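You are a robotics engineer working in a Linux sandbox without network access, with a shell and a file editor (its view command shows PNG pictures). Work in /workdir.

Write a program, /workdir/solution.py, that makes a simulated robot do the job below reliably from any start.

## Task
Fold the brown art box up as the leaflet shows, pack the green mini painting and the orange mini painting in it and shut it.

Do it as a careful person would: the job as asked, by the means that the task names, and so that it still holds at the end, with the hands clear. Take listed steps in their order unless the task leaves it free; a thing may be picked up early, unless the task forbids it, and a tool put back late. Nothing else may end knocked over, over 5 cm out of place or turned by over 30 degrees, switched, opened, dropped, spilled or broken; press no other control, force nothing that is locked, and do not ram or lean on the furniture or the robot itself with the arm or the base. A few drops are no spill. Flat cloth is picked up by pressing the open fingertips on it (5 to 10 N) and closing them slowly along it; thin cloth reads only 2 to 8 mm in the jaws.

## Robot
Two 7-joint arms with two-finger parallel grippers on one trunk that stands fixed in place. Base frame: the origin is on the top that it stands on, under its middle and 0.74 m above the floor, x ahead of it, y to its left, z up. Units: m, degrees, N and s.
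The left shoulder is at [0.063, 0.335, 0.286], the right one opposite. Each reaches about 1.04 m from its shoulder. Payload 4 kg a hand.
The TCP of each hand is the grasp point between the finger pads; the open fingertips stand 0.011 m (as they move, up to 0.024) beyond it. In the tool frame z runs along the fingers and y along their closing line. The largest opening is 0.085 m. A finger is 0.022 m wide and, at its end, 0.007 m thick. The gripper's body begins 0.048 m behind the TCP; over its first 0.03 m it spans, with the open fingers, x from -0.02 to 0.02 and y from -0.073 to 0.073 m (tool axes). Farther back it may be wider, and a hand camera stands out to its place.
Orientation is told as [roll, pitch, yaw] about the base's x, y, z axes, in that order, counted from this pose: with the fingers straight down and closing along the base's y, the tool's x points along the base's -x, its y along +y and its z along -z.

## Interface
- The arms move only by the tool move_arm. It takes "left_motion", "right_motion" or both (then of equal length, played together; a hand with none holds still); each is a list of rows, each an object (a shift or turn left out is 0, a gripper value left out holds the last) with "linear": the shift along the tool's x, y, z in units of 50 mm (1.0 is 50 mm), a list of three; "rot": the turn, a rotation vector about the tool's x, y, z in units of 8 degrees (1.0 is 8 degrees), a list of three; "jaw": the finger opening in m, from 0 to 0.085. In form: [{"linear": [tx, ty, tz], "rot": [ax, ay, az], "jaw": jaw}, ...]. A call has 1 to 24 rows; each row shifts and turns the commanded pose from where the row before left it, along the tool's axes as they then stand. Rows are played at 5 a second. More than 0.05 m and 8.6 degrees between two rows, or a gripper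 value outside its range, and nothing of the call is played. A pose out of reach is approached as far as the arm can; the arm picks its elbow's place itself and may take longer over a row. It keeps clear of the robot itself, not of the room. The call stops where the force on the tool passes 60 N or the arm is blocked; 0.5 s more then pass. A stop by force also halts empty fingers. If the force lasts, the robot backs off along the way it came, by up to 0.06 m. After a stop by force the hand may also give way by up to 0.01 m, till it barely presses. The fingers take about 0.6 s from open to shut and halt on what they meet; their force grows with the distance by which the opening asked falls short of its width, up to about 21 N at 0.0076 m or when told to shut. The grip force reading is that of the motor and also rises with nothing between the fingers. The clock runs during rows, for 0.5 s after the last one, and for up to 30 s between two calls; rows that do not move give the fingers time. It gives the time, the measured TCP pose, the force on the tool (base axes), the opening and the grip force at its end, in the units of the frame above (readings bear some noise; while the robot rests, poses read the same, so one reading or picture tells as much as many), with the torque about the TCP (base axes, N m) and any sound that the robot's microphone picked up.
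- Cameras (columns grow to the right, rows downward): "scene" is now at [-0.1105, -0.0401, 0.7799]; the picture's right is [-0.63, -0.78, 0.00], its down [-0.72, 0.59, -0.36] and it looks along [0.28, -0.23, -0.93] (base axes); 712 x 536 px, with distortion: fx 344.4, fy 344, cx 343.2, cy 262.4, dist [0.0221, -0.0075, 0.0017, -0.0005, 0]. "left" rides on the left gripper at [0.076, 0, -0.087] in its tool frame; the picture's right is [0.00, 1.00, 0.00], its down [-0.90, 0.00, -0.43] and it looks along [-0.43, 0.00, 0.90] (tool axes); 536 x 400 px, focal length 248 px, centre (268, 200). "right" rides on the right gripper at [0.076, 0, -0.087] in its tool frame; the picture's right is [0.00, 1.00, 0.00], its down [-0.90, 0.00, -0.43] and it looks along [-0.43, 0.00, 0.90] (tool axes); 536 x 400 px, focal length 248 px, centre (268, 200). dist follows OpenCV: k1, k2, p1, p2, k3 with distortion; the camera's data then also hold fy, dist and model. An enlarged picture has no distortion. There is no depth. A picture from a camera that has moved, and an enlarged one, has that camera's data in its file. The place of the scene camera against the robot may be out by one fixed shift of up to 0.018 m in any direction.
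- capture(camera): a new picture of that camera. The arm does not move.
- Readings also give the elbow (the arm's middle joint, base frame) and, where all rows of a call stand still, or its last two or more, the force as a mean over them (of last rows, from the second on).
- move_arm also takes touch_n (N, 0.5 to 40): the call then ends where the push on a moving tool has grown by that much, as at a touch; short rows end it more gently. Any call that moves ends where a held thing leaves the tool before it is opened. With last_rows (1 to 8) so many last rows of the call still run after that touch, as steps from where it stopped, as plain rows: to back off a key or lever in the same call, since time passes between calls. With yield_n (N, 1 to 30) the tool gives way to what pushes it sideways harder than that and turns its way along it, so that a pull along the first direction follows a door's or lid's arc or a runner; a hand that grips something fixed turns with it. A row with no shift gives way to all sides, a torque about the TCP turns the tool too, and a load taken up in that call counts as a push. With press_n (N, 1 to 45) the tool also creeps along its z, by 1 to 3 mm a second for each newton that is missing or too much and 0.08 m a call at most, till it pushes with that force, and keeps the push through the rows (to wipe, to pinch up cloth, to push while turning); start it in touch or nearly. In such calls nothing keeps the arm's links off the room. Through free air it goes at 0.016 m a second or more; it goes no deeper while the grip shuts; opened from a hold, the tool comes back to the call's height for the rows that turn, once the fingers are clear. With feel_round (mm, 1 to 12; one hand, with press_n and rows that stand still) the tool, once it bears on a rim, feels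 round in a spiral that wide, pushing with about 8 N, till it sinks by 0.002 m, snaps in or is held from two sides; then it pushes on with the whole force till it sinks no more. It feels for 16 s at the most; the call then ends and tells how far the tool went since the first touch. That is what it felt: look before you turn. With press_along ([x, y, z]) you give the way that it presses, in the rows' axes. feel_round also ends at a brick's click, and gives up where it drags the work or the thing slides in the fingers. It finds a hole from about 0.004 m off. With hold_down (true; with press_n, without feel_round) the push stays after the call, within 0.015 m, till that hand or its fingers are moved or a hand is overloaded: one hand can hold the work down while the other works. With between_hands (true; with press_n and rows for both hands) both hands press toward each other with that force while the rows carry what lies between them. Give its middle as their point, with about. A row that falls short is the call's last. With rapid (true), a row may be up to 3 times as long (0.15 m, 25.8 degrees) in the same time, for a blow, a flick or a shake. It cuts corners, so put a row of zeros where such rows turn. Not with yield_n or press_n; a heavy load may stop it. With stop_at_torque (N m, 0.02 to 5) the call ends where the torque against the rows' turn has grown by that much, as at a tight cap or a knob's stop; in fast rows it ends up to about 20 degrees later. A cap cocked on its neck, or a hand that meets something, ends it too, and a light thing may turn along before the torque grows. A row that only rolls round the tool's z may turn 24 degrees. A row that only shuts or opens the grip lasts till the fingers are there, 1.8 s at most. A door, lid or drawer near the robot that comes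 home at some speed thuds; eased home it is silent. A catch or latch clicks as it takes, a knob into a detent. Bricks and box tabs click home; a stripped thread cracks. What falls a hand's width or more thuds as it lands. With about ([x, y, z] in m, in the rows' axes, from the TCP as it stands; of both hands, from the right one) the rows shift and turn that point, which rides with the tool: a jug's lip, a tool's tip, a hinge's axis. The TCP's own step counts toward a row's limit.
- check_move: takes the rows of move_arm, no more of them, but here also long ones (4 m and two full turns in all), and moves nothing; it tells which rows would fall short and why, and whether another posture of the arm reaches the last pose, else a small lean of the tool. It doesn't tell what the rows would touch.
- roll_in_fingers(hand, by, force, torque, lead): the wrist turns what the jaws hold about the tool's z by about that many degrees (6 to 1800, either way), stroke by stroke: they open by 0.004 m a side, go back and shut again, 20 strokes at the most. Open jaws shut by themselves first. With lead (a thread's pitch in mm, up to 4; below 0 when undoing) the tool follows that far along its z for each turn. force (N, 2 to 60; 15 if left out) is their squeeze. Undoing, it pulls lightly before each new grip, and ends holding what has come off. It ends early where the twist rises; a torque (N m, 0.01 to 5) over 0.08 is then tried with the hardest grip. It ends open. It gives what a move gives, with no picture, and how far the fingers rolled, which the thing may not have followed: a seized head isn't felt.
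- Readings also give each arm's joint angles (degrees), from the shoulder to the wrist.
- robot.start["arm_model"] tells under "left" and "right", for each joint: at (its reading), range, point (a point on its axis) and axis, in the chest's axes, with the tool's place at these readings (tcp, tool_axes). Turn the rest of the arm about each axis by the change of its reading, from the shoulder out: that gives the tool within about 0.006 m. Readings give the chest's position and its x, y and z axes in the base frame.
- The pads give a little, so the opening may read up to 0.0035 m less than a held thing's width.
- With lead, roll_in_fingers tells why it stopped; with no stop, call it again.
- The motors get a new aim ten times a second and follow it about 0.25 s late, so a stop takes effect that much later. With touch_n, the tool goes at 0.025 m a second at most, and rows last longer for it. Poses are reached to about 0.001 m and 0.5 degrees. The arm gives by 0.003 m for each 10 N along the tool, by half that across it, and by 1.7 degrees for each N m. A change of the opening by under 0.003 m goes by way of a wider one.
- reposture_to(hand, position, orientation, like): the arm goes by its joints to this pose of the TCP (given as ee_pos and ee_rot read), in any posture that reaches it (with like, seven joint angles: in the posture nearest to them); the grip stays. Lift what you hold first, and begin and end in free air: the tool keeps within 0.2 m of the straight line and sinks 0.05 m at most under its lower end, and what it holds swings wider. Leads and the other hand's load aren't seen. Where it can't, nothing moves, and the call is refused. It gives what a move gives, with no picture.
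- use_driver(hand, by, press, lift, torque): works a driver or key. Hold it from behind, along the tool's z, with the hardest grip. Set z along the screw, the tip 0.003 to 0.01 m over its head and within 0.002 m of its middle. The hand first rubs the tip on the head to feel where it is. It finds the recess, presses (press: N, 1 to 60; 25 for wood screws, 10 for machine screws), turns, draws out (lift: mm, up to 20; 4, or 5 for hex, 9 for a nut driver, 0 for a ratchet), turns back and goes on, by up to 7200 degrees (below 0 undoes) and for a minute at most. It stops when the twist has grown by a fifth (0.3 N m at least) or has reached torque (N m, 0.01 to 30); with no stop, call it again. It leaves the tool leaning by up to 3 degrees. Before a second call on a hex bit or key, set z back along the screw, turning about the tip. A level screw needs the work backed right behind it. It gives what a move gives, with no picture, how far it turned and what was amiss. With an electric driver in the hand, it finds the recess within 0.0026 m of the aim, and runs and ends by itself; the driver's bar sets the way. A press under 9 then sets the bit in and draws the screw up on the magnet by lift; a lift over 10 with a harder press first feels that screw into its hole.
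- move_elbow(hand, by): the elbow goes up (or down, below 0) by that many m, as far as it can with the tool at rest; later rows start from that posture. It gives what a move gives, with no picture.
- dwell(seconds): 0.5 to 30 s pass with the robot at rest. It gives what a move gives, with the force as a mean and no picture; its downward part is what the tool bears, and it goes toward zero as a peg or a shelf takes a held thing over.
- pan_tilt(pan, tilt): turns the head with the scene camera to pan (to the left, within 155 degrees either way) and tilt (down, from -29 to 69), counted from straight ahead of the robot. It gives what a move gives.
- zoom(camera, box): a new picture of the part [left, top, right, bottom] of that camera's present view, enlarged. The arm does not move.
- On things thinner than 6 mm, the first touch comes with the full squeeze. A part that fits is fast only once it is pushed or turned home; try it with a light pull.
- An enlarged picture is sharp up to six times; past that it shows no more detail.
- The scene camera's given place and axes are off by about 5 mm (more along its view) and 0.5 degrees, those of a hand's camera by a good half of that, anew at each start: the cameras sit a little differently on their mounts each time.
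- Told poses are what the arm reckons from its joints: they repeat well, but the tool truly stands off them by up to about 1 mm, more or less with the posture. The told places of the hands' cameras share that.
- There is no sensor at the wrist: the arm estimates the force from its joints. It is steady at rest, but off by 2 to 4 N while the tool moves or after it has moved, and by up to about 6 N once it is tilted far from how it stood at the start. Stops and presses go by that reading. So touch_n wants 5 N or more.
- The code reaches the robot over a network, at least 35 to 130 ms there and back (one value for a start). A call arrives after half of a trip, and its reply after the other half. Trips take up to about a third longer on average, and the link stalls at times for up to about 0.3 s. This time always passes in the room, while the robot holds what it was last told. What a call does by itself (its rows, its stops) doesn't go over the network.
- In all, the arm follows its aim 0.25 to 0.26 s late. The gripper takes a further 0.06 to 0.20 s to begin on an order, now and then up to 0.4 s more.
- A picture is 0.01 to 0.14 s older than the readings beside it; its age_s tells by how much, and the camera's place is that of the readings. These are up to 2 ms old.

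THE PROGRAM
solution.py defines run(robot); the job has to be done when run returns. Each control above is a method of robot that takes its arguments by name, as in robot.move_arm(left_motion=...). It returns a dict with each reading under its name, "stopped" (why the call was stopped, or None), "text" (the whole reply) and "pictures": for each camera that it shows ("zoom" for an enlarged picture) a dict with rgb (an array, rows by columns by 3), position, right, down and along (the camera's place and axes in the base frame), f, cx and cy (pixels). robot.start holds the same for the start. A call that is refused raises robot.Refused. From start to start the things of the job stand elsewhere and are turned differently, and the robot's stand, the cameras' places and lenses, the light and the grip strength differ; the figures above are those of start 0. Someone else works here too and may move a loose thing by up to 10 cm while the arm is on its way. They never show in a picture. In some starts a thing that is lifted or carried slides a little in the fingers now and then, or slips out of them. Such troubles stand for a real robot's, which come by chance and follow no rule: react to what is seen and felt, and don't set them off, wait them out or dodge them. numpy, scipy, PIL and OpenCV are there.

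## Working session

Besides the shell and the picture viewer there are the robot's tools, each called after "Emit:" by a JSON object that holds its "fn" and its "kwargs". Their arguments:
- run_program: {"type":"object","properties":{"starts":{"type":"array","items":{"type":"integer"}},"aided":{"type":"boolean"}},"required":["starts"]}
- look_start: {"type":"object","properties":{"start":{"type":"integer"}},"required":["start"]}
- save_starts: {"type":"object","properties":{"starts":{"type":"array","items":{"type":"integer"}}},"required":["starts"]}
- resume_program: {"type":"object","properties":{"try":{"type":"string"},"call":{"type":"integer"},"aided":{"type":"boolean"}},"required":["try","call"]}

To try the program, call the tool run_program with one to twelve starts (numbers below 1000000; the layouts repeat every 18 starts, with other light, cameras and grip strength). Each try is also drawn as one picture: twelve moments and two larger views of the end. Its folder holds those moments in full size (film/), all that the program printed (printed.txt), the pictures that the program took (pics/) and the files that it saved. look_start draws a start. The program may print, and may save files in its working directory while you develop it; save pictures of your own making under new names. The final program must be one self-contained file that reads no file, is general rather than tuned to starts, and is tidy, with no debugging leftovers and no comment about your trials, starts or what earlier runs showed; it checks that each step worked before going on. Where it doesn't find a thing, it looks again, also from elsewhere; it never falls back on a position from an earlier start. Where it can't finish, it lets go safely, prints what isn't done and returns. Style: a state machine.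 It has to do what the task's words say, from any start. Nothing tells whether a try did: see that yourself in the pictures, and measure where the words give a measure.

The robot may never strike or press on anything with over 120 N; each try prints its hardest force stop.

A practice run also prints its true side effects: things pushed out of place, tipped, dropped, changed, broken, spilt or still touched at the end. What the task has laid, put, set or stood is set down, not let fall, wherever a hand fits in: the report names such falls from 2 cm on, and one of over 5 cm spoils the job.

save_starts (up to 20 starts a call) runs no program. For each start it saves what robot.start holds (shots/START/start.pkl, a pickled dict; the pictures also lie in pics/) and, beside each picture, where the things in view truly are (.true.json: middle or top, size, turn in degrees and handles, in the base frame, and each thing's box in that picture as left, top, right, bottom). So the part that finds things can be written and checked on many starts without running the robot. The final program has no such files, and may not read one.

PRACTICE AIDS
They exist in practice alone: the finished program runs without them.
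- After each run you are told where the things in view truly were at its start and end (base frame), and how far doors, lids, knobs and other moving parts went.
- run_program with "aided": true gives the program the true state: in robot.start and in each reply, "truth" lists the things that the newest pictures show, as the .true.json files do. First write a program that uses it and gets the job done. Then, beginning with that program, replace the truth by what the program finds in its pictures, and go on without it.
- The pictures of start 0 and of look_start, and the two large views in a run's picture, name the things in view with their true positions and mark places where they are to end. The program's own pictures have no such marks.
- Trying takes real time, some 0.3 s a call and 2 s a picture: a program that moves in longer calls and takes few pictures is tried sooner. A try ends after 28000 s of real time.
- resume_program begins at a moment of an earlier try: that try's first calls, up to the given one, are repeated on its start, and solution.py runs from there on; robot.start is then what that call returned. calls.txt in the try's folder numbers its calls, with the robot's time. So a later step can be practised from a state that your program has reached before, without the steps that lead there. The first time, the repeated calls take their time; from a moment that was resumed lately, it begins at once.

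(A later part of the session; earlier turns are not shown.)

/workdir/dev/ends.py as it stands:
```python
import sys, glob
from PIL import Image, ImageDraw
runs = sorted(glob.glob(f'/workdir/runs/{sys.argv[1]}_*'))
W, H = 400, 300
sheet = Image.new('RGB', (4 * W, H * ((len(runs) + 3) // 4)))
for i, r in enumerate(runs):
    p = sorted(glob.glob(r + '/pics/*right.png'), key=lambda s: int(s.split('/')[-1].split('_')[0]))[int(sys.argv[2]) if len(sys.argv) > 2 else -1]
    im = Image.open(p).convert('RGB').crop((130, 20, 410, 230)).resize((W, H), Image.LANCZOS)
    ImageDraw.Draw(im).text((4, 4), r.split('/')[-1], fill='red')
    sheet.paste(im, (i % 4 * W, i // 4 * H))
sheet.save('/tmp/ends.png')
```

Emit:
{"fn": "run_program", "kwargs": {"starts": [136,137,138,139,140,141,142,143,144,145,146,148]}}

```text
start 136: the program ran to its end; ended at 775 s after 377 calls; force stops 0; side effects: none; picture: runs/072_start136/film.png
truly, at the start (base frame, m): brown art box middle [0.206, -0.118, 0.002], turned 89.0 degrees; green mini painting middle [0.229, -0.307, 0.008], turned 177.0 degrees; brown art box inside top [0.204, -0.118, 0.003], turned 89.0 degrees; orange mini painting middle [0.141, 0.145, 0.008], turned 171.0 degrees; brown art box inner wall middle [0.344, -0.121, 0.002], turned to 0.0 degrees (shut 90.0, open 0.0); brown art box right front ear middle [0.298, -0.022, 0.002], turned to -0.0 degrees (shut 90.0, open 0.0); brown art box wall top middle [0.319, -0.12, 0.002], turned to -0.0 degrees (shut 90.0, open 0.0); brown art box front wall middle [0.294, -0.12, 0.002], turned to -0.0 degrees (shut 90.0, open 0.0)
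truly, at the end (base frame, m): brown art box middle [0.316, -0.113, 0.002], turned 90.0 degrees; green mini painting middle [0.312, -0.155, 0.011], turned -89.0 degrees; brown art box inside top [0.315, -0.113, 0.003], turned 90.0 degrees; yellow t-shirt middle [0.244, 0.363, 0.022], its own corners (two of the hem, then the upper outer ends) [[0.294, 0.386, 0.003], [0.24, 0.357, 0.002], [0.212, 0.425, 0.001], [0.288, 0.248, 0.002]], the middle of its top edge [0.199, 0.328, 0.002], 22% lying open
truly, parts that move: brown art box inner wall turns from 90 (shut) to 0 (open) degrees: 0 at the start, 0 to 110.3 on the way, 95.2 at the end; brown art box right front ear turns from 90 (shut) to 0 (open) degrees: -0 at the start, -41 to 153.7 on the way, 89.5 at the end; brown art box wall top turns from 90 (shut) to 0 (open) degrees: -0 at the start, -0 to 98.7 on the way, 83.8 at the end; brown art box front wall turns from 90 (shut) to 0 (open) degrees: -0 at the start, -0 to 90.7 on the way, 89.3 at the end; brown art box left front ear turns from 90 (shut) to 0 (open) degrees: -0 at the start, -41.7 to 151.3 on the way, 89.5 at the end; brown art box right side turns from 90 (shut) to 0 (open) degrees: 0 at the start, 0 to 149.7 on the way, 89 at the end; brown art box left side turns from 90 (shut) to 0 (open) degrees: 0 at the start, 0 to 149.9 on the way, 89 at the end; brown art box back wall turns from 90 (shut) to 0 (open) degrees: -0 at the start, -0.5 to 90.6 on the way, 87.8 at the end
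The box is folded, packed and shut.

start 137: the program ran to its end; ended at 808 s after 388 calls; force stops 0; side effects: none; picture: runs/072_start137/film.png
truly, at the start (base frame, m): brown art box middle [0.245, -0.114, 0.002], turned 50.0 degrees; green mini painting middle [0.158, -0.295, 0.008], turned 11.0 degrees; brown art box inside top [0.243, -0.113, 0.003], turned 50.0 degrees; orange mini painting middle [0.271, 0.168, 0.008], turned 101.0 degrees; brown art box right side middle [0.308, -0.039, 0.002], turned to 0.0 degrees (shut 90.0, open 0.0); brown art box right front ear middle [0.377, -0.097, 0.002], turned to -0.0 degrees (shut 90.0, open 0.0); brown art box right back ear middle [0.24, 0.017, 0.002], turned to 0.0 degrees (shut 90.0, open 0.0); brown art box front wall middle [0.312, -0.171, 0.002], turned to -0.0 degrees (shut 90.0, open 0.0); brown art box wall top middle [0.331, -0.187, 0.002], turned to -0.0 degrees (shut 90.0, open 0.0); brown art box back wall middle [0.177, -0.058, 0.002], turned to -0.0 degrees (shut 90.0, open 0.0); brown art box inner wall middle [0.35, -0.203, 0.002], turned to 0.0 degrees (shut 90.0, open 0.0); brown art box right lid wing middle [0.168, 0.065, 0.002], turned to 0.0 degrees (shut 90.0, open 0.0); brown art box lid middle [0.113, -0.004, 0.002], turned to -0.0 degrees (shut 90.0, open 0.0); brown art box left side middle [0.182, -0.19, 0.002], turned to 0.0 degrees (shut 90.0, open 0.0); brown art box left front ear middle [0.251, -0.247, 0.002], turned to -0.0 degrees (shut 90.0, open 0.0); brown art box left back ear middle [0.115, -0.133, 0.002], turned to 0.0 degrees (shut 90.0, open 0.0)
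truly, at the end (base frame, m): brown art box middle [0.312, -0.117, 0.002], turned 90.0 degrees; brown art box inside top [0.31, -0.117, 0.003], turned 90.0 degrees; orange mini painting middle [0.308, -0.088, 0.011], turned 90.0 degrees; yellow t-shirt middle [0.244, 0.363, 0.022], its own corners (two of the hem, then the upper outer ends) [[0.294, 0.386, 0.003], [0.24, 0.357, 0.002], [0.212, 0.425, 0.001], [0.288, 0.248, 0.002]], the middle of its top edge [0.199, 0.328, 0.002], 22% lying open; brown art box left side middle [0.312, -0.194, 0.023], turned to 89.2 degrees (shut 90.0, open 0.0)
truly, parts that move: brown art box right side turns from 90 (shut) to 0 (open) degrees: 0 at the start, -0.1 to 150.7 on the way, 89.2 at the end; brown art box right front ear turns from 90 (shut) to 0 (open) degrees: -0 at the start, -44.9 to 157.5 on the way, 89.5 at the end; brown art box right back ear turns from 90 (shut) to 0 (open) degrees: 0 at the start, -44.8 to 155.9 on the way, 89.4 at the end; brown art box front wall turns from 90 (shut) to 0 (open) degrees: -0 at the start, -0 to 90.7 on the way, 89.3 at the end; brown art box wall top turns from 90 (shut) to 0 (open) degrees: -0 at the start, -0 to 98.3 on the way, 83.4 at the end; brown art box back wall turns from 90 (shut) to 0 (open) degrees: -0 at the start, -0.2 to 90.6 on the way, 87.1 at the end; brown art box inner wall turns from 90 (shut) to 0 (open) degrees: 0 at the start, 0 to 111.3 on the way, 95.6 at the end; brown art box right lid wing turns from 90 (shut) to 0 (open) degrees: 0 at the start, 0 to 159 on the way, 92.4 at the end
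The box is folded, packed and shut.

start 138: the program ran to its end; ended at 697 s after 350 calls; force stops 0; side effects: none; picture: runs/072_start138/film.png
truly, at the start (base frame, m): brown art box middle [0.232, -0.108, 0.002], turned 78.0 degrees; green mini painting middle [0.254, -0.315, 0.008], turned -62.0 degrees; brown art box inside top [0.231, -0.108, 0.003], turned 78.0 degrees; orange mini painting middle [0.108, 0.14, 0.008], turned -86.0 degrees; brown art box right front ear middle [0.34, -0.03, 0.002], turned to -0.0 degrees (shut 90.0, open 0.0); brown art box inner wall middle [0.367, -0.136, 0.002], turned to 0.0 degrees (shut 90.0, open 0.0); brown art box wall top middle [0.343, -0.131, 0.002], turned to -0.0 degrees (shut 90.0, open 0.0); brown art box front wall middle [0.319, -0.126, 0.002], turned to -0.0 degrees (shut 90.0, open 0.0); brown art box left front ear middle [0.301, -0.222, 0.002], turned to -0.0 degrees (shut 90.0, open 0.0); brown art box right side middle [0.252, -0.012, 0.002], turned to 0.0 degrees (shut 90.0, open 0.0)
truly, at the end (base frame, m): brown art box inside top [0.313, -0.115, 0.003], turned 90.0 degrees; orange mini painting middle [0.309, -0.087, 0.011], turned -90.0 degrees; yellow t-shirt middle [0.244, 0.363, 0.022], its own corners (two of the hem, then the upper outer ends) [[0.294, 0.386, 0.003], [0.24, 0.357, 0.002], [0.212, 0.425, 0.001], [0.288, 0.248, 0.002]], the middle of its top edge [0.199, 0.328, 0.002], 22% lying open; brown art box left side middle [0.315, -0.192, 0.023], turned to 89.1 degrees (shut 90.0, open 0.0)
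truly, parts that move: brown art box right front ear turns from 90 (shut) to 0 (open) degrees: -0 at the start, -46.4 to 152.2 on the way, 89.5 at the end; brown art box inner wall turns from 90 (shut) to 0 (open) degrees: 0 at the start, 0 to 113.3 on the way, 93.9 at the end; brown art box wall top turns from 90 (shut) to 0 (open) degrees: -0 at the start, -0 to 98.6 on the way, 85.2 at the end; brown art box front wall turns from 90 (shut) to 0 (open) degrees: -0 at the start, -0 to 90.7 on the way, 89.3 at the end; brown art box left front ear turns from 90 (shut) to 0 (open) degrees: -0 at the start, -42.9 to 152.1 on the way, 89.5 at the end; brown art box right side turns from 90 (shut) to 0 (open) degrees: 0 at the start, 0 to 151.1 on the way, 89.1 at the end; brown art box left side turns from 90 (shut) to 0 (open) degrees: 0 at the start, 0 to 150.2 on the way, 89.1 at the end; brown art box back wall turns from 90 (shut) to 0 (open) degrees: -0 at the start, -0.2 to 90.6 on the way, 88.6 at the end
The box is folded, packed and shut.

start 139: the program ran to its end; ended at 826 s after 402 calls; force stops 0; side effects: none; picture: runs/072_start139/film.png
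truly, at the start (base frame, m): brown art box middle [0.2, -0.142, 0.002], turned 72.0 degrees; green mini painting middle [0.177, -0.335, 0.008], turned -49.0 degrees; brown art box inside top [0.198, -0.141, 0.003], turned 72.0 degrees; orange mini painting middle [0.204, 0.068, 0.008], turned -51.0 degrees; brown art box right front ear middle [0.316, -0.077, 0.002], turned to -0.0 degrees (shut 90.0, open 0.0); brown art box inner wall middle [0.33, -0.185, 0.002], turned to 0.0 degrees (shut 90.0, open 0.0); brown art box wall top middle [0.307, -0.177, 0.002], turned to -0.0 degrees (shut 90.0, open 0.0); brown art box front wall middle [0.284, -0.17, 0.002], turned to -0.0 degrees (shut 90.0, open 0.0); brown art box right side middle [0.231, -0.049, 0.002], turned to 0.0 degrees (shut 90.0, open 0.0); brown art box left front ear middle [0.255, -0.263, 0.002], turned to -0.0 degrees (shut 90.0, open 0.0); brown art box right back ear middle [0.147, -0.021, 0.002], turned to 0.0 degrees (shut 90.0, open 0.0); brown art box left side middle [0.169, -0.235, 0.002], turned to 0.0 degrees (shut 90.0, open 0.0); brown art box back wall middle [0.116, -0.114, 0.002], turned to -0.0 degrees (shut 90.0, open 0.0)
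truly, at the end (base frame, m): brown art box middle [0.314, -0.114, 0.002], turned 90.0 degrees; green mini painting middle [0.309, -0.155, 0.011], turned -89.0 degrees; brown art box inside top [0.313, -0.114, 0.003], turned 90.0 degrees; orange mini painting middle [0.311, -0.085, 0.011], turned -90.0 degrees; yellow t-shirt middle [0.244, 0.363, 0.022], its own corners (two of the hem, then the upper outer ends) [[0.294, 0.386, 0.003], [0.24, 0.357, 0.002], [0.212, 0.425, 0.001], [0.288, 0.248, 0.002]], the middle of its top edge [0.199, 0.328, 0.002], 22% lying open
truly, parts that move: brown art box right front ear turns from 90 (shut) to 0 (open) degrees: -0 at the start, -42.6 to 156.6 on the way, 89.5 at the end; brown art box inner wall turns from 90 (shut) to 0 (open) degrees: 0 at the start, 0 to 109.4 on the way, 95.8 at the end; brown art box wall top turns from 90 (shut) to 0 (open) degrees: -0 at the start, -0 to 98.6 on the way, 83.2 at the end; brown art box front wall turns from 90 (shut) to 0 (open) degrees: -0 at the start, -0 to 90.8 on the way, 89.3 at the end; brown art box right side turns from 90 (shut) to 0 (open) degrees: 0 at the start, 0 to 150.1 on the way, 89 at the end; brown art box left front ear turns from 90 (shut) to 0 (open) degrees: -0 at the start, -41.8 to 151.1 on the way, 89.5 at the end; brown art box right back ear turns from 90 (shut) to 0 (open) degrees: 0 at the start, -42.6 to 149.8 on the way, 89.4 at the end; brown art box left side turns from 90 (shut) to 0 (open) degrees: 0 at the start, 0 to 149.9 on the way, 89 at the end
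Trouble in pack: a move stopped: stopped in row 9 (left hand): the held thing left the tool; the commanded pose is now the measured one
The box is folded, packed and shut.

start 140: the program ran to its end; ended at 830 s after 419 calls; force stops 0; side effects: none; picture: runs/072_start140/film.png
truly, at the start (base frame, m): brown art box middle [0.289, -0.408, 0.002], turned 76.0 degrees; green mini painting middle [0.168, -0.586, 0.008], turned 142.0 degrees; brown art box inside top [0.287, -0.407, 0.003], turned 76.0 degrees; orange mini painting middle [0.298, -0.143, 0.008], turned 76.0 degrees; yellow t-shirt middle [0.294, 0.113, 0.022], its own corners (two of the hem, then the upper outer ends) [[0.344, 0.136, 0.003], [0.29, 0.107, 0.002], [0.262, 0.175, 0.001], [0.338, -0.002, 0.002]], the middle of its top edge [0.249, 0.078, 0.002], 22% lying open; brown art box right side middle [0.312, -0.313, 0.002], turned to 0.0 degrees (shut 90.0, open 0.0); brown art box right back ear middle [0.227, -0.292, 0.002], turned to 0.0 degrees (shut 90.0, open 0.0); brown art box right front ear middle [0.4, -0.335, 0.002], turned to -0.0 degrees (shut 90.0, open 0.0); brown art box left back ear middle [0.18, -0.481, 0.002], turned to 0.0 degrees (shut 90.0, open 0.0); brown art box left lid wing middle [0.098, -0.451, 0.002], turned to 0.0 degrees (shut 90.0, open 0.0); brown art box right lid wing middle [0.141, -0.28, 0.002], turned to 0.0 degrees (shut 90.0, open 0.0); brown art box left side middle [0.265, -0.503, 0.002], turned to 0.0 degrees (shut 90.0, open 0.0); box leaflet middle [-0.128, -0.375, 0.133], turned 90.0 degrees
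truly, at the end (base frame, m): brown art box middle [0.365, -0.114, 0.002], turned 90.0 degrees; brown art box inside top [0.363, -0.114, 0.003], turned 90.0 degrees; yellow t-shirt middle [0.294, 0.113, 0.022], its own corners (two of the hem, then the upper outer ends) [[0.344, 0.136, 0.003], [0.29, 0.107, 0.002], [0.262, 0.175, 0.001], [0.338, -0.002, 0.002]], the middle of its top edge [0.249, 0.078, 0.002], 22% lying open; brown art box left side middle [0.364, -0.191, 0.023], turned to 89.1 degrees (shut 90.0, open 0.0); brown art box left lid wing middle [0.36, -0.186, 0.028], turned to 89.4 degrees (shut 90.0, open 0.0)
truly, parts that move: brown art box right side turns from 90 (shut) to 0 (open) degrees: 0 at the start, 0 to 147.5 on the way, 89.1 at the end; brown art box right back ear turns from 90 (shut) to 0 (open) degrees: 0 at the start, -31.6 to 153.2 on the way, 89.4 at the end; brown art box right front ear turns from 90 (shut) to 0 (open) degrees: -0 at the start, -31.6 to 155.3 on the way, 89.5 at the end; brown art box left back ear turns from 90 (shut) to 0 (open) degrees: 0 at the start, -50.9 to 155.9 on the way, 89.4 at the end; brown art box left lid wing turns from 90 (shut) to 0 (open) degrees: 0 at the start, 0 to 153.6 on the way, 89.4 at the end; brown art box right lid wing turns from 90 (shut) to 0 (open) degrees: 0 at the start, 0 to 157 on the way, 91.4 at the end; brown art box left side turns from 90 (shut) to 0 (open) degrees: 0 at the start, 0 to 152.4 on the way, 89.1 at the end; brown art box left front ear turns from 90 (shut) to 0 (open) degrees: -0 at the start, -51 to 153.7 on the way, 89.5 at the end
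Trouble in place_blank: a move stopped: stopped in row 14 (right hand): the held thing left the tool; the commanded pose is now the measured one
The box is folded, packed and shut.

start 141: the program ran to its end; ended at 859 s after 408 calls; force stops 0; side effects: none; picture: runs/072_start141/film.png
truly, at the start (base frame, m): brown art box middle [0.262, -0.5, 0.002], turned 73.0 degrees; green mini painting middle [0.131, -0.662, 0.008], turned -2.0 degrees; brown art box inside top [0.261, -0.5, 0.003], turned 73.0 degrees; orange mini painting middle [0.203, -0.21, 0.008], turned -63.0 degrees; yellow t-shirt middle [0.294, 0.013, 0.022], its own corners (two of the hem, then the upper outer ends) [[0.344, 0.036, 0.003], [0.29, 0.007, 0.002], [0.262, 0.075, 0.001], [0.338, -0.102, 0.002]], the middle of its top edge [0.249, -0.022, 0.002], 22% lying open; brown art box left back ear middle [0.15, -0.568, 0.002], turned to 0.0 degrees (shut 90.0, open 0.0); brown art box left side middle [0.233, -0.594, 0.002], turned to 0.0 degrees (shut 90.0, open 0.0); brown art box left lid wing middle [0.07, -0.533, 0.002], turned to 0.0 degrees (shut 90.0, open 0.0); brown art box left front ear middle [0.319, -0.621, 0.002], turned to -0.0 degrees (shut 90.0, open 0.0); box leaflet middle [-0.128, -0.475, 0.133], turned 90.0 degrees; brown art box back wall middle [0.178, -0.474, 0.002], turned to -0.0 degrees (shut 90.0, open 0.0)
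truly, at the end (base frame, m): brown art box middle [0.362, -0.21, 0.002], turned 90.0 degrees; brown art box inside top [0.361, -0.21, 0.003], turned 90.0 degrees; brown art box left side middle [0.363, -0.287, 0.023], turned to 89.0 degrees (shut 90.0, open 0.0); brown art box left lid wing middle [0.358, -0.282, 0.029], turned to 87.5 degrees (shut 90.0, open 0.0); brown art box wall top middle [0.426, -0.21, 0.045], turned to 81.3 degrees (shut 90.0, open 0.0); brown art box lid middle [0.355, -0.21, 0.045], turned to 92.6 degrees (shut 90.0, open 0.0); brown art box lid flap middle [0.418, -0.21, 0.028], turned to 86.7 degrees (shut 90.0, open 0.0); brown art box inner wall middle [0.422, -0.21, 0.024], turned to 97.7 degrees (shut 90.0, open 0.0); brown art box front wall middle [0.429, -0.209, 0.023], turned to 89.4 degrees (shut 90.0, open 0.0); brown art box back wall middle [0.295, -0.21, 0.023], turned to 87.0 degrees (shut 90.0, open 0.0)
truly, parts that move: brown art box left back ear turns from 90 (shut) to 0 (open) degrees: 0 at the start, -35.5 to 155.1 on the way, 89.3 at the end; brown art box left side turns from 90 (shut) to 0 (open) degrees: 0 at the start, 0 to 148.4 on the way, 89 at the end; brown art box left lid wing turns from 90 (shut) to 0 (open) degrees: 0 at the start, 0 to 150.1 on the way, 87.5 at the end; brown art box left front ear turns from 90 (shut) to 0 (open) degrees: -0 at the start, -35.6 to 154 on the way, 89.5 at the end; brown art box back wall turns from 90 (shut) to 0 (open) degrees: -0 at the start, -0.2 to 90.6 on the way, 87 at the end; brown art box inner wall turns from 90 (shut) to 0 (open) degrees: 0 at the start, 0 to 112.5 on the way, 97.7 at the end; brown art box wall top turns from 90 (shut) to 0 (open)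 degrees: -0 at the start, -0 to 98.9 on the way, 81.3 at the end; brown art box front wall turns from 90 (shut) to 0 (open) degrees: -0 at the start, -0 to 90.8 on the way, 89.4 at the end
The box is folded, packed and shut.

start 142: the program ran to its end; ended at 739 s after 372 calls; force stops 0; side effects: none; picture: runs/072_start142/film.png
truly, at the start (base frame, m): brown art box middle [0.216, -0.128, 0.002], turned 89.0 degrees; green mini painting middle [0.173, -0.334, 0.008], turned -14.0 degrees; brown art box inside top [0.214, -0.128, 0.003], turned 89.0 degrees; orange mini painting middle [0.243, 0.104, 0.008], turned 21.0 degrees; brown art box right front ear middle [0.309, -0.032, 0.002], turned to -0.0 degrees (shut 90.0, open 0.0); brown art box inner wall middle [0.354, -0.132, 0.002], turned to 0.0 degrees (shut 90.0, open 0.0); brown art box wall top middle [0.329, -0.131, 0.002], turned to -0.0 degrees (shut 90.0, open 0.0); brown art box front wall middle [0.304, -0.13, 0.002], turned to -0.0 degrees (shut 90.0, open 0.0); brown art box right side middle [0.218, -0.03, 0.002], turned to 0.0 degrees (shut 90.0, open 0.0); brown art box left front ear middle [0.304, -0.228, 0.002], turned to -0.0 degrees (shut 90.0, open 0.0); brown art box left side middle [0.213, -0.226, 0.002], turned to 0.0 degrees (shut 90.0, open 0.0); brown art box right back ear middle [0.131, -0.028, 0.002], turned to 0.0 degrees (shut 90.0, open 0.0); brown art box back wall middle [0.128, -0.126, 0.002], turned to -0.0 degrees (shut 90.0, open 0.0)
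truly, at the end (base frame, m): brown art box middle [0.309, -0.116, 0.002], turned 90.0 degrees; brown art box inside top [0.307, -0.116, 0.003], turned 90.0 degrees; orange mini painting middle [0.304, -0.088, 0.011], turned 90.0 degrees; yellow t-shirt middle [0.244, 0.363, 0.022], its own corners (two of the hem, then the upper outer ends) [[0.294, 0.386, 0.003], [0.24, 0.357, 0.002], [0.212, 0.425, 0.001], [0.288, 0.248, 0.002]], the middle of its top edge [0.199, 0.328, 0.002], 22% lying open
truly, parts that move: brown art box right front ear turns from 90 (shut) to 0 (open) degrees: -0 at the start, -46.3 to 149.9 on the way, 89.5 at the end; brown art box inner wall turns from 90 (shut) to 0 (open) degrees: 0 at the start, 0 to 112.7 on the way, 96.3 at the end; brown art box wall top turns from 90 (shut) to 0 (open) degrees: -0 at the start, -0 to 98.6 on the way, 82.6 at the end; brown art box front wall turns from 90 (shut) to 0 (open) degrees: -0 at the start, -0 to 90.7 on the way, 89.4 at the end; brown art box right side turns from 90 (shut) to 0 (open) degrees: 0 at the start, 0 to 151.1 on the way, 89.2 at the end; brown art box left front ear turns from 90 (shut) to 0 (open) degrees: -0 at the start, -33.5 to 153.3 on the way, 89.5 at the end; brown art box left side turns from 90 (shut) to 0 (open) degrees: 0 at the start, 0 to 147.9 on the way, 89.2 at the end; brown art box right back ear turns from 90 (shut) to 0 (open) degrees: 0 at the start, -46.3 to 155.1 on the way, 89.3 at the end
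The box is folded, packed and shut.

start 143: the program ran to its end; ended at 723 s after 358 calls; force stops 0; side effects: none; picture: runs/072_start143/film.png
truly, at the start (base frame, m): brown art box middle [0.194, -0.121, 0.002], turned 95.0 degrees; green mini painting middle [0.212, -0.325, 0.008], turned 111.0 degrees; brown art box inside top [0.193, -0.121, 0.003], turned 95.0 degrees; orange mini painting middle [0.302, 0.101, 0.008], turned 54.0 degrees; brown art box right front ear middle [0.275, -0.015, 0.002], turned to -0.0 degrees (shut 90.0, open 0.0); brown art box inner wall middle [0.331, -0.108, 0.002], turned to 0.0 degrees (shut 90.0, open 0.0); brown art box wall top middle [0.307, -0.11, 0.002], turned to -0.0 degrees (shut 90.0, open 0.0); brown art box front wall middle [0.282, -0.113, 0.002], turned to -0.0 degrees (shut 90.0, open 0.0); brown art box right side middle [0.185, -0.023, 0.002], turned to 0.0 degrees (shut 90.0, open 0.0); brown art box left front ear middle [0.293, -0.21, 0.002], turned to -0.0 degrees (shut 90.0, open 0.0); brown art box left side middle [0.203, -0.218, 0.002], turned to 0.0 degrees (shut 90.0, open 0.0); brown art box right back ear middle [0.098, -0.031, 0.002], turned to 0.0 degrees (shut 90.0, open 0.0); brown art box back wall middle [0.106, -0.129, 0.002], turned to -0.0 degrees (shut 90.0, open 0.0)
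truly, at the end (base frame, m): brown art box middle [0.313, -0.118, 0.002], turned 90.0 degrees; brown art box inside top [0.311, -0.117, 0.003], turned 90.0 degrees; orange mini painting middle [0.308, -0.088, 0.011], turned 90.0 degrees; yellow t-shirt middle [0.244, 0.363, 0.022], its own corners (two of the hem, then the upper outer ends) [[0.294, 0.386, 0.003], [0.24, 0.357, 0.002], [0.212, 0.425, 0.001], [0.288, 0.248, 0.002]], the middle of its top edge [0.199, 0.328, 0.002], 22% lying open; brown art box left side middle [0.313, -0.194, 0.023], turned to 89.4 degrees (shut 90.0, open 0.0)
truly, parts that move: brown art box right front ear turns from 90 (shut) to 0 (open) degrees: -0 at the start, -40.7 to 151.4 on the way, 89.5 at the end; brown art box inner wall turns from 90 (shut) to 0 (open) degrees: 0 at the start, 0 to 110.4 on the way, 93.3 at the end; brown art box wall top turns from 90 (shut) to 0 (open) degrees: -0 at the start, -0 to 98.8 on the way, 85.7 at the end; brown art box front wall turns from 90 (shut) to 0 (open) degrees: -0 at the start, -0 to 90.7 on the way, 89.3 at the end; brown art box right side turns from 90 (shut) to 0 (open) degrees: 0 at the start, 0 to 149.6 on the way, 89.1 at the end; brown art box left front ear turns from 90 (shut) to 0 (open) degrees: -0 at the start, -53.5 to 150 on the way, 89.5 at the end; brown art box left side turns from 90 (shut) to 0 (open) degrees: 0 at the start, 0 to 153.1 on the way, 89.4 at the end; brown art box right back ear turns from 90 (shut) to 0 (open) degrees: 0 at the start, -40.6 to 157.1 on the way, 89.3 at the end
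The box is folded, packed and shut.

start 144: the program ran to its end; ended at 879 s after 442 calls; force stops 0; side effects: none; picture: runs/072_start144/film.png
truly, at the start (base frame, m): brown art box middle [0.232, -0.256, 0.002], turned 114.0 degrees; green mini painting middle [0.256, -0.433, 0.008], turned 68.0 degrees; brown art box inside top [0.23, -0.257, 0.003], turned 114.0 degrees; orange mini painting middle [0.205, -0.031, 0.008], turned 145.0 degrees; brown art box inner wall middle [0.358, -0.201, 0.002], turned to 0.0 degrees (shut 90.0, open 0.0); brown art box wall top middle [0.336, -0.21, 0.002], turned to -0.0 degrees (shut 90.0, open 0.0); brown art box right front ear middle [0.275, -0.13, 0.002], turned to -0.0 degrees (shut 90.0, open 0.0); brown art box front wall middle [0.313, -0.22, 0.002], turned to -0.0 degrees (shut 90.0, open 0.0); brown art box left front ear middle [0.354, -0.309, 0.002], turned to -0.0 degrees (shut 90.0, open 0.0); brown art box right side middle [0.192, -0.166, 0.002], turned to 0.0 degrees (shut 90.0, open 0.0); brown art box left side middle [0.272, -0.346, 0.002], turned to 0.0 degrees (shut 90.0, open 0.0)
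truly, at the end (base frame, m): brown art box middle [0.312, -0.112, 0.002], turned 90.0 degrees; brown art box inside top [0.31, -0.112, 0.003], turned 90.0 degrees; orange mini painting middle [0.307, -0.081, 0.011], turned -89.0 degrees; yellow t-shirt middle [0.244, 0.263, 0.022], its own corners (two of the hem, then the upper outer ends) [[0.294, 0.286, 0.003], [0.24, 0.257, 0.002], [0.212, 0.325, 0.001], [0.288, 0.148, 0.002]], the middle of its top edge [0.199, 0.228, 0.002], 22% lying open
truly, parts that move: brown art box inner wall turns from 90 (shut) to 0 (open) degrees: 0 at the start, 0 to 110.9 on the way, 95.2 at the end; brown art box wall top turns from 90 (shut) to 0 (open) degrees: -0 at the start, -0 to 98.9 on the way, 83.8 at the end; brown art box right front ear turns from 90 (shut) to 0 (open) degrees: -0 at the start, -29.2 to 156.4 on the way, 89.5 at the end; brown art box front wall turns from 90 (shut) to 0 (open) degrees: -0 at the start, -0 to 90.9 on the way, 89.3 at the end; brown art box left front ear turns from 90 (shut) to 0 (open) degrees: -0 at the start, -40.2 to 150.7 on the way, 89.5 at the end; brown art box right side turns from 90 (shut) to 0 (open) degrees: 0 at the start, 0 to 146.9 on the way, 89.1 at the end; brown art box left side turns from 90 (shut) to 0 (open) degrees: 0 at the start, 0 to 149.5 on the way, 89.1 at the end; brown art box left back ear turns from 90 (shut) to 0 (open) degrees: 0 at the start, -40.2 to 156.1 on the way, 90.4 at the end
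The box is folded, packed and shut.

start 145: the program ran to its end; ended at 758 s after 374 calls; force stops 0; side effects: none; picture: runs/072_start145/film.png
truly, at the start (base frame, m): brown art box middle [0.227, -0.098, 0.002], turned 101.0 degrees; green mini painting middle [0.326, -0.299, 0.008], turned -102.0 degrees; brown art box inside top [0.225, -0.098, 0.003], turned 101.0 degrees; orange mini painting middle [0.331, 0.083, 0.008], turned -117.0 degrees; brown art box inner wall middle [0.362, -0.071, 0.002], turned to 0.0 degrees (shut 90.0, open 0.0); brown art box wall top middle [0.338, -0.076, 0.002], turned to -0.0 degrees (shut 90.0, open 0.0); brown art box right front ear middle [0.296, 0.016, 0.002], turned to -0.0 degrees (shut 90.0, open 0.0); brown art box front wall middle [0.313, -0.081, 0.002], turned to -0.0 degrees (shut 90.0, open 0.0); brown art box left front ear middle [0.334, -0.177, 0.002], turned to -0.0 degrees (shut 90.0, open 0.0); brown art box right side middle [0.208, -0.001, 0.002], turned to 0.0 degrees (shut 90.0, open 0.0)
truly, at the end (base frame, m): brown art box middle [0.312, -0.115, 0.002], turned 90.0 degrees; brown art box inside top [0.31, -0.115, 0.003], turned 90.0 degrees; orange mini painting middle [0.307, -0.087, 0.011], turned -90.0 degrees; yellow t-shirt middle [0.244, 0.363, 0.022], its own corners (two of the hem, then the upper outer ends) [[0.294, 0.386, 0.003], [0.24, 0.357, 0.002], [0.212, 0.425, 0.001], [0.288, 0.248, 0.002]], the middle of its top edge [0.199, 0.328, 0.002], 22% lying open
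truly, parts that move: brown art box inner wall turns from 90 (shut) to 0 (open) degrees: 0 at the start, 0 to 108 on the way, 96.1 at the end; brown art box wall top turns from 90 (shut) to 0 (open) degrees: -0 at the start, -0 to 98.7 on the way, 82.9 at the end; brown art box right front ear turns from 90 (shut) to 0 (open) degrees: -0 at the start, -48.2 to 151.1 on the way, 89.5 at the end; brown art box front wall turns from 90 (shut) to 0 (open) degrees: -0 at the start, -0 to 90.7 on the way, 89.3 at the end; brown art box left front ear turns from 90 (shut) to 0 (open) degrees: -0 at the start, -44.5 to 151.7 on the way, 89.5 at the end; brown art box right side turns from 90 (shut) to 0 (open) degrees: 0 at the start, -0.1 to 151.6 on the way, 89.2 at the end; brown art box left side turns from 90 (shut) to 0 (open) degrees: 0 at the start, 0 to 150.6 on the way, 89.2 at the end; brown art box back wall turns from 90 (shut) to 0 (open) degrees: -0 at the start, -0.2 to 90.6 on the way, 87.1 at the end
The box is folded, packed and shut.

start 146: the program ran to its end; ended at 731 s after 365 calls; force stops 0; side effects: none; picture: runs/072_start146/film.png
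truly, at the start (base frame, m): brown art box middle [0.233, -0.123, 0.002], turned 120.0 degrees; green mini painting middle [0.259, -0.344, 0.008], turned 53.0 degrees; brown art box inside top [0.231, -0.124, 0.003], turned 120.0 degrees; orange mini painting middle [0.178, 0.122, 0.008], turned 95.0 degrees; brown art box inner wall middle [0.351, -0.054, 0.002], turned to 0.0 degrees (shut 90.0, open 0.0); brown art box wall top middle [0.33, -0.066, 0.002], turned to -0.0 degrees (shut 90.0, open 0.0); brown art box front wall middle [0.309, -0.079, 0.002], turned to -0.0 degrees (shut 90.0, open 0.0); brown art box left front ear middle [0.36, -0.162, 0.002], turned to -0.0 degrees (shut 90.0, open 0.0); brown art box right front ear middle [0.261, 0.007, 0.002], turned to -0.0 degrees (shut 90.0, open 0.0); brown art box left side middle [0.282, -0.208, 0.002], turned to 0.0 degrees (shut 90.0, open 0.0); brown art box right side middle [0.183, -0.038, 0.002], turned to 0.0 degrees (shut 90.0, open 0.0); brown art box back wall middle [0.156, -0.168, 0.002], turned to -0.0 degrees (shut 90.0, open 0.0); brown art box left back ear middle [0.206, -0.252, 0.002], turned to 0.0 degrees (shut 90.0, open 0.0); brown art box right back ear middle [0.108, -0.083, 0.002], turned to 0.0 degrees (shut 90.0, open 0.0); brown art box lid middle [0.085, -0.21, 0.002], turned to -0.0 degrees (shut 90.0, open 0.0); brown art box left lid wing middle [0.127, -0.287, 0.002], turned to 0.0 degrees (shut 90.0, open 0.0)
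truly, at the end (base frame, m): brown art box middle [0.314, -0.116, 0.002], turned 90.0 degrees; brown art box inside top [0.312, -0.116, 0.003], turned 90.0 degrees; orange mini painting middle [0.31, -0.086, 0.011], turned 90.0 degrees; yellow t-shirt middle [0.244, 0.363, 0.022], its own corners (two of the hem, then the upper outer ends) [[0.294, 0.386, 0.003], [0.24, 0.357, 0.002], [0.212, 0.425, 0.001], [0.288, 0.248, 0.002]], the middle of its top edge [0.199, 0.328, 0.002], 22% lying open; brown art box left side middle [0.314, -0.193, 0.023], turned to 89.1 degrees (shut 90.0, open 0.0)
truly, parts that move: brown art box inner wall turns from 90 (shut) to 0 (open) degrees: 0 at the start, 0 to 109.4 on the way, 93.6 at the end; brown art box wall top turns from 90 (shut) to 0 (open) degrees: -0 at the start, -0 to 98.9 on the way, 85.4 at the end; brown art box front wall turns from 90 (shut) to 0 (open) degrees: -0 at the start, -0 to 90.7 on the way, 89.3 at the end; brown art box left front ear turns from 90 (shut) to 0 (open) degrees: -0 at the start, -53.2 to 150.1 on the way, 89.5 at the end; brown art box right front ear turns from 90 (shut) to 0 (open) degrees: -0 at the start, -40.8 to 154.9 on the way, 89.5 at the end; brown art box left side turns from 90 (shut) to 0 (open) degrees: 0 at the start, 0 to 152.9 on the way, 89.1 at the end; brown art box right side turns from 90 (shut) to 0 (open) degrees: 0 at the start, 0 to 149.7 on the way, 89.1 at the end; brown art box back wall turns from 90 (shut) to 0 (open) degrees: -0 at the start, -0.2 to 90.6 on the way, 87 at the end
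The box is folded, packed and shut.

start 148: the program ran to its end; ended at 925 s after 499 calls; force stops 0; side effects: none; picture: runs/072_start148/film.png
truly, at the start (base frame, m): brown art box middle [0.243, -0.319, 0.002], turned 72.0 degrees; green mini painting middle [0.038, -0.551, 0.008], turned -78.0 degrees; brown art box inside top [0.242, -0.319, 0.003], turned 72.0 degrees; orange mini painting middle [0.253, -0.12, 0.008], turned -68.0 degrees; brown art box right front ear middle [0.359, -0.254, 0.002], turned to -0.0 degrees (shut 90.0, open 0.0)
truly, at the end (base frame, m): brown art box middle [0.312, -0.116, 0.002], turned 90.0 degrees; brown art box inside top [0.31, -0.116, 0.003], turned 90.0 degrees; yellow t-shirt middle [0.244, 0.163, 0.022], its own corners (two of the hem, then the upper outer ends) [[0.294, 0.186, 0.003], [0.24, 0.157, 0.002], [0.212, 0.225, 0.001], [0.288, 0.048, 0.002]], the middle of its top edge [0.199, 0.128, 0.002], 22% lying open
truly, parts that move: brown art box right front ear turns from 90 (shut) to 0 (open) degrees: -0 at the start, -51.2 to 149.9 on the way, 89.5 at the end; brown art box left front ear turns from 90 (shut) to 0 (open) degrees: -0 at the start, -36.5 to 153.6 on the way, 89.5 at the end; brown art box inner wall turns from 90 (shut) to 0 (open) degrees: 0 at the start, 0 to 120.1 on the way, 98.3 at the end; brown art box wall top turns from 90 (shut) to 0 (open) degrees: -0 at the start, -0 to 99 on the way, 80.6 at the end; brown art box front wall turns from 90 (shut) to 0 (open) degrees: -0 at the start, -0 to 90.7 on the way, 89.4 at the end; brown art box left side turns from 90 (shut) to 0 (open) degrees: 0 at the start, 0 to 148.6 on the way, 89.1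 at the end; brown art box left back ear turns from 90 (shut) to 0 (open) degrees: 0 at the start, -36.4 to 160.2 on the way, 89.5 at the end; brown art box right side turns from 90 (shut) to 0 (open) degrees: 0 at the start, 0 to 152.4 on the way, 89.1 at the end
The box is folded, packed and shut.
```

```bash
cd /workdir && cmp solution.py dev/solution_072.py && cmp solution.py runs/072_start148/solution.py && echo "solution.py is the tested build"; python3 dev/ends.py 072 && cp /tmp/ends.png /tmp/ends_a.png && python3 dev/ends.py 072 -2 && cp /tmp/ends.png /tmp/ends_b.png; grep -n "#" solution.py | grep -v -- "-----" | cut -c1-140
```

```text
solution.py is the tested build
22:WRIST = 310.0           # from the TCP back to the wrist
23:FINGER_HALF = 11.0      # half a finger's width
24:SHUT_HALF = 7.3         # half the thickness of the two shut fingertips
25:GIVE = 1 / 3.0          # mm that an arm yields for each newton
317:# The folds of the box once it stands ready to be packed.
320:# Its folds after a lid that was bent down has sprung open again.
530:# How each flower differs from its white margin, in red and in blue, each less green.
724:# A panel springs back to the angle `rest` if it was bent to the angle `over` and `extra` mm more.
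726:# The panels that are lifted off the table by their free edge; each hinge's x points at that edge.
736:# Rolling the front wall up: its angle, the inner wall's bend, the finger's place on that and the hand's lean.
740:# Shutting the jaws over the front wall and the inner wall: the outer fingertip's height, the lean and the opening.
742:# Rocking the inner wall home: the hand's lean, the opening expected and the opening asked for.
745:# Pushing the upright lid over: its slope and the finger's distance from its hinge.
889:        # Small steps keep the outer finger on the wall, and so the inner one over the edge, if the jaws are late.
984:        # A lid that was down before is limp: it must be pressed nearer its hinge, and the back wall lags behind.
999:        # The front wall is held till the lid is low: a steeper lid would squeeze the box out from under the finger.
1022:# A grip closes across the painting once that is turned by `turn`, and leans along it.
1033:FINGER_BACK = 13.0      # how thick a finger is at the height of a painting's face
1198:# Rectangles in the box frame: the flat blank, and what the fingers and a camera need around it.
1203:# For each stage: how far the box stands back from the table's edge, and the room that it needs
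1204:# clear of other things and of the robot's own posts.
1510:# Each state, how often it may be entered, and what is left undone if the job ends there.
```

View /tmp/ends_a.png

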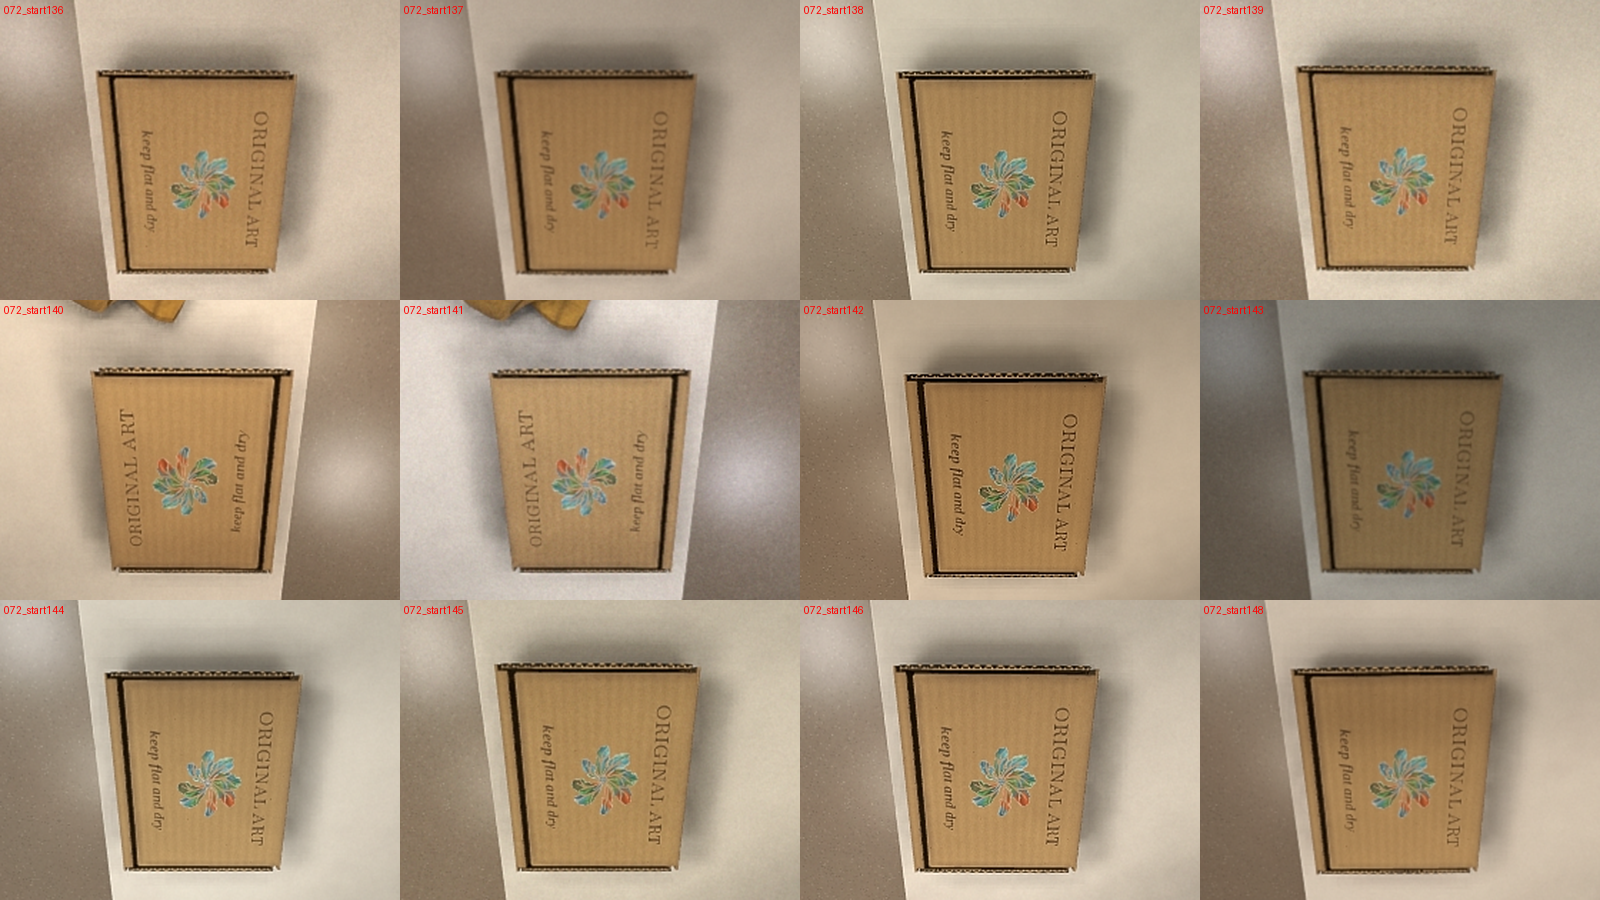

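View /tmp/ends_b.png

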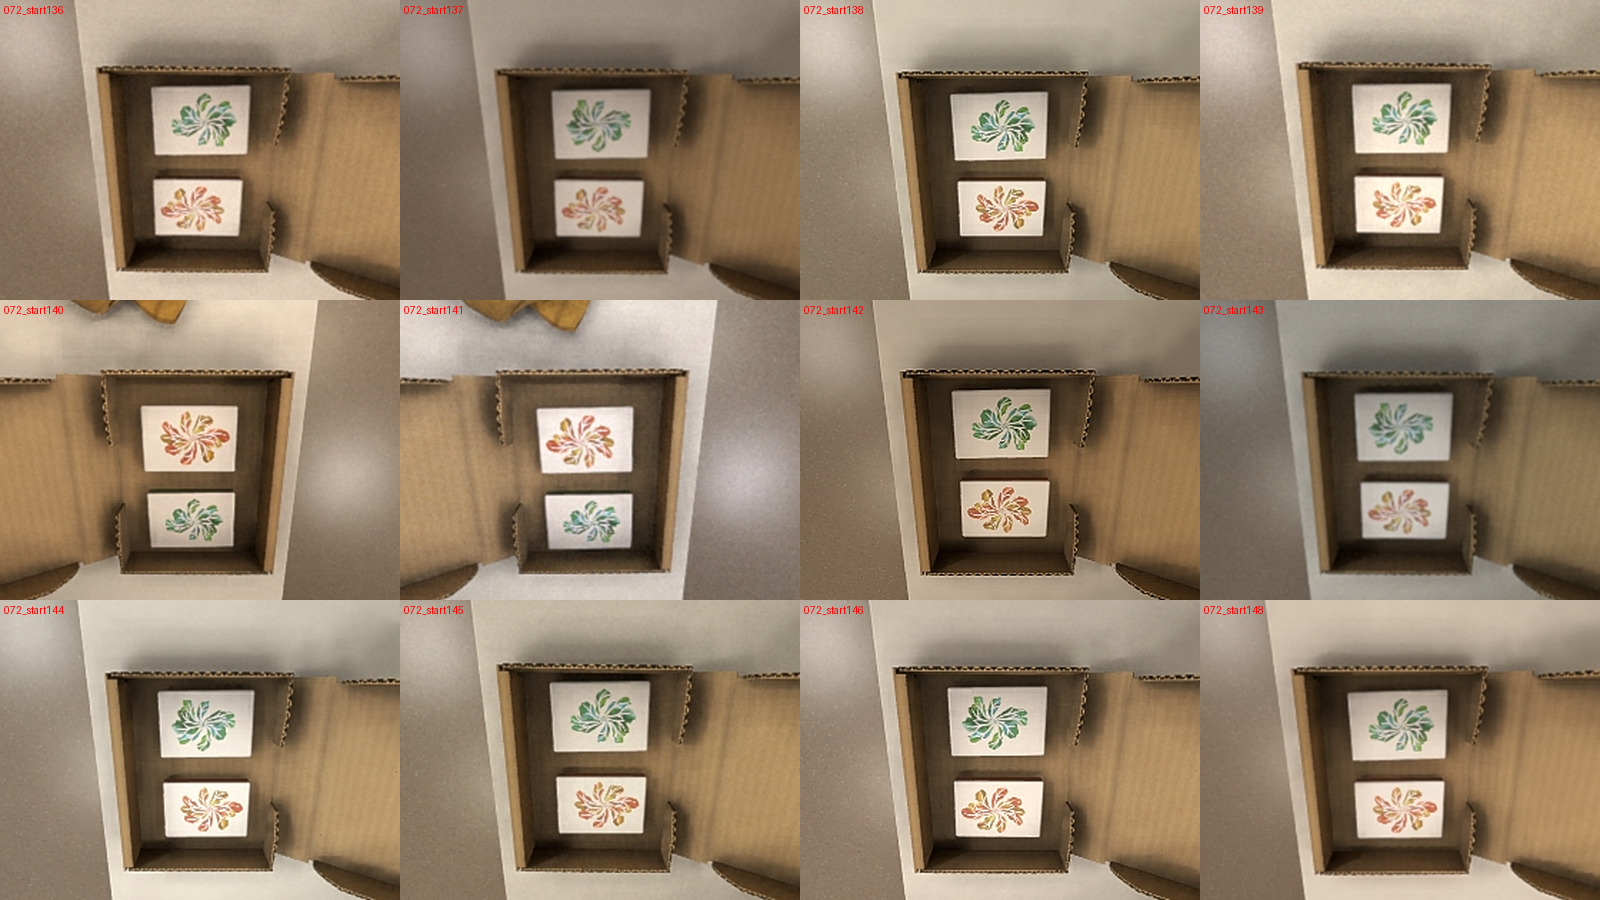

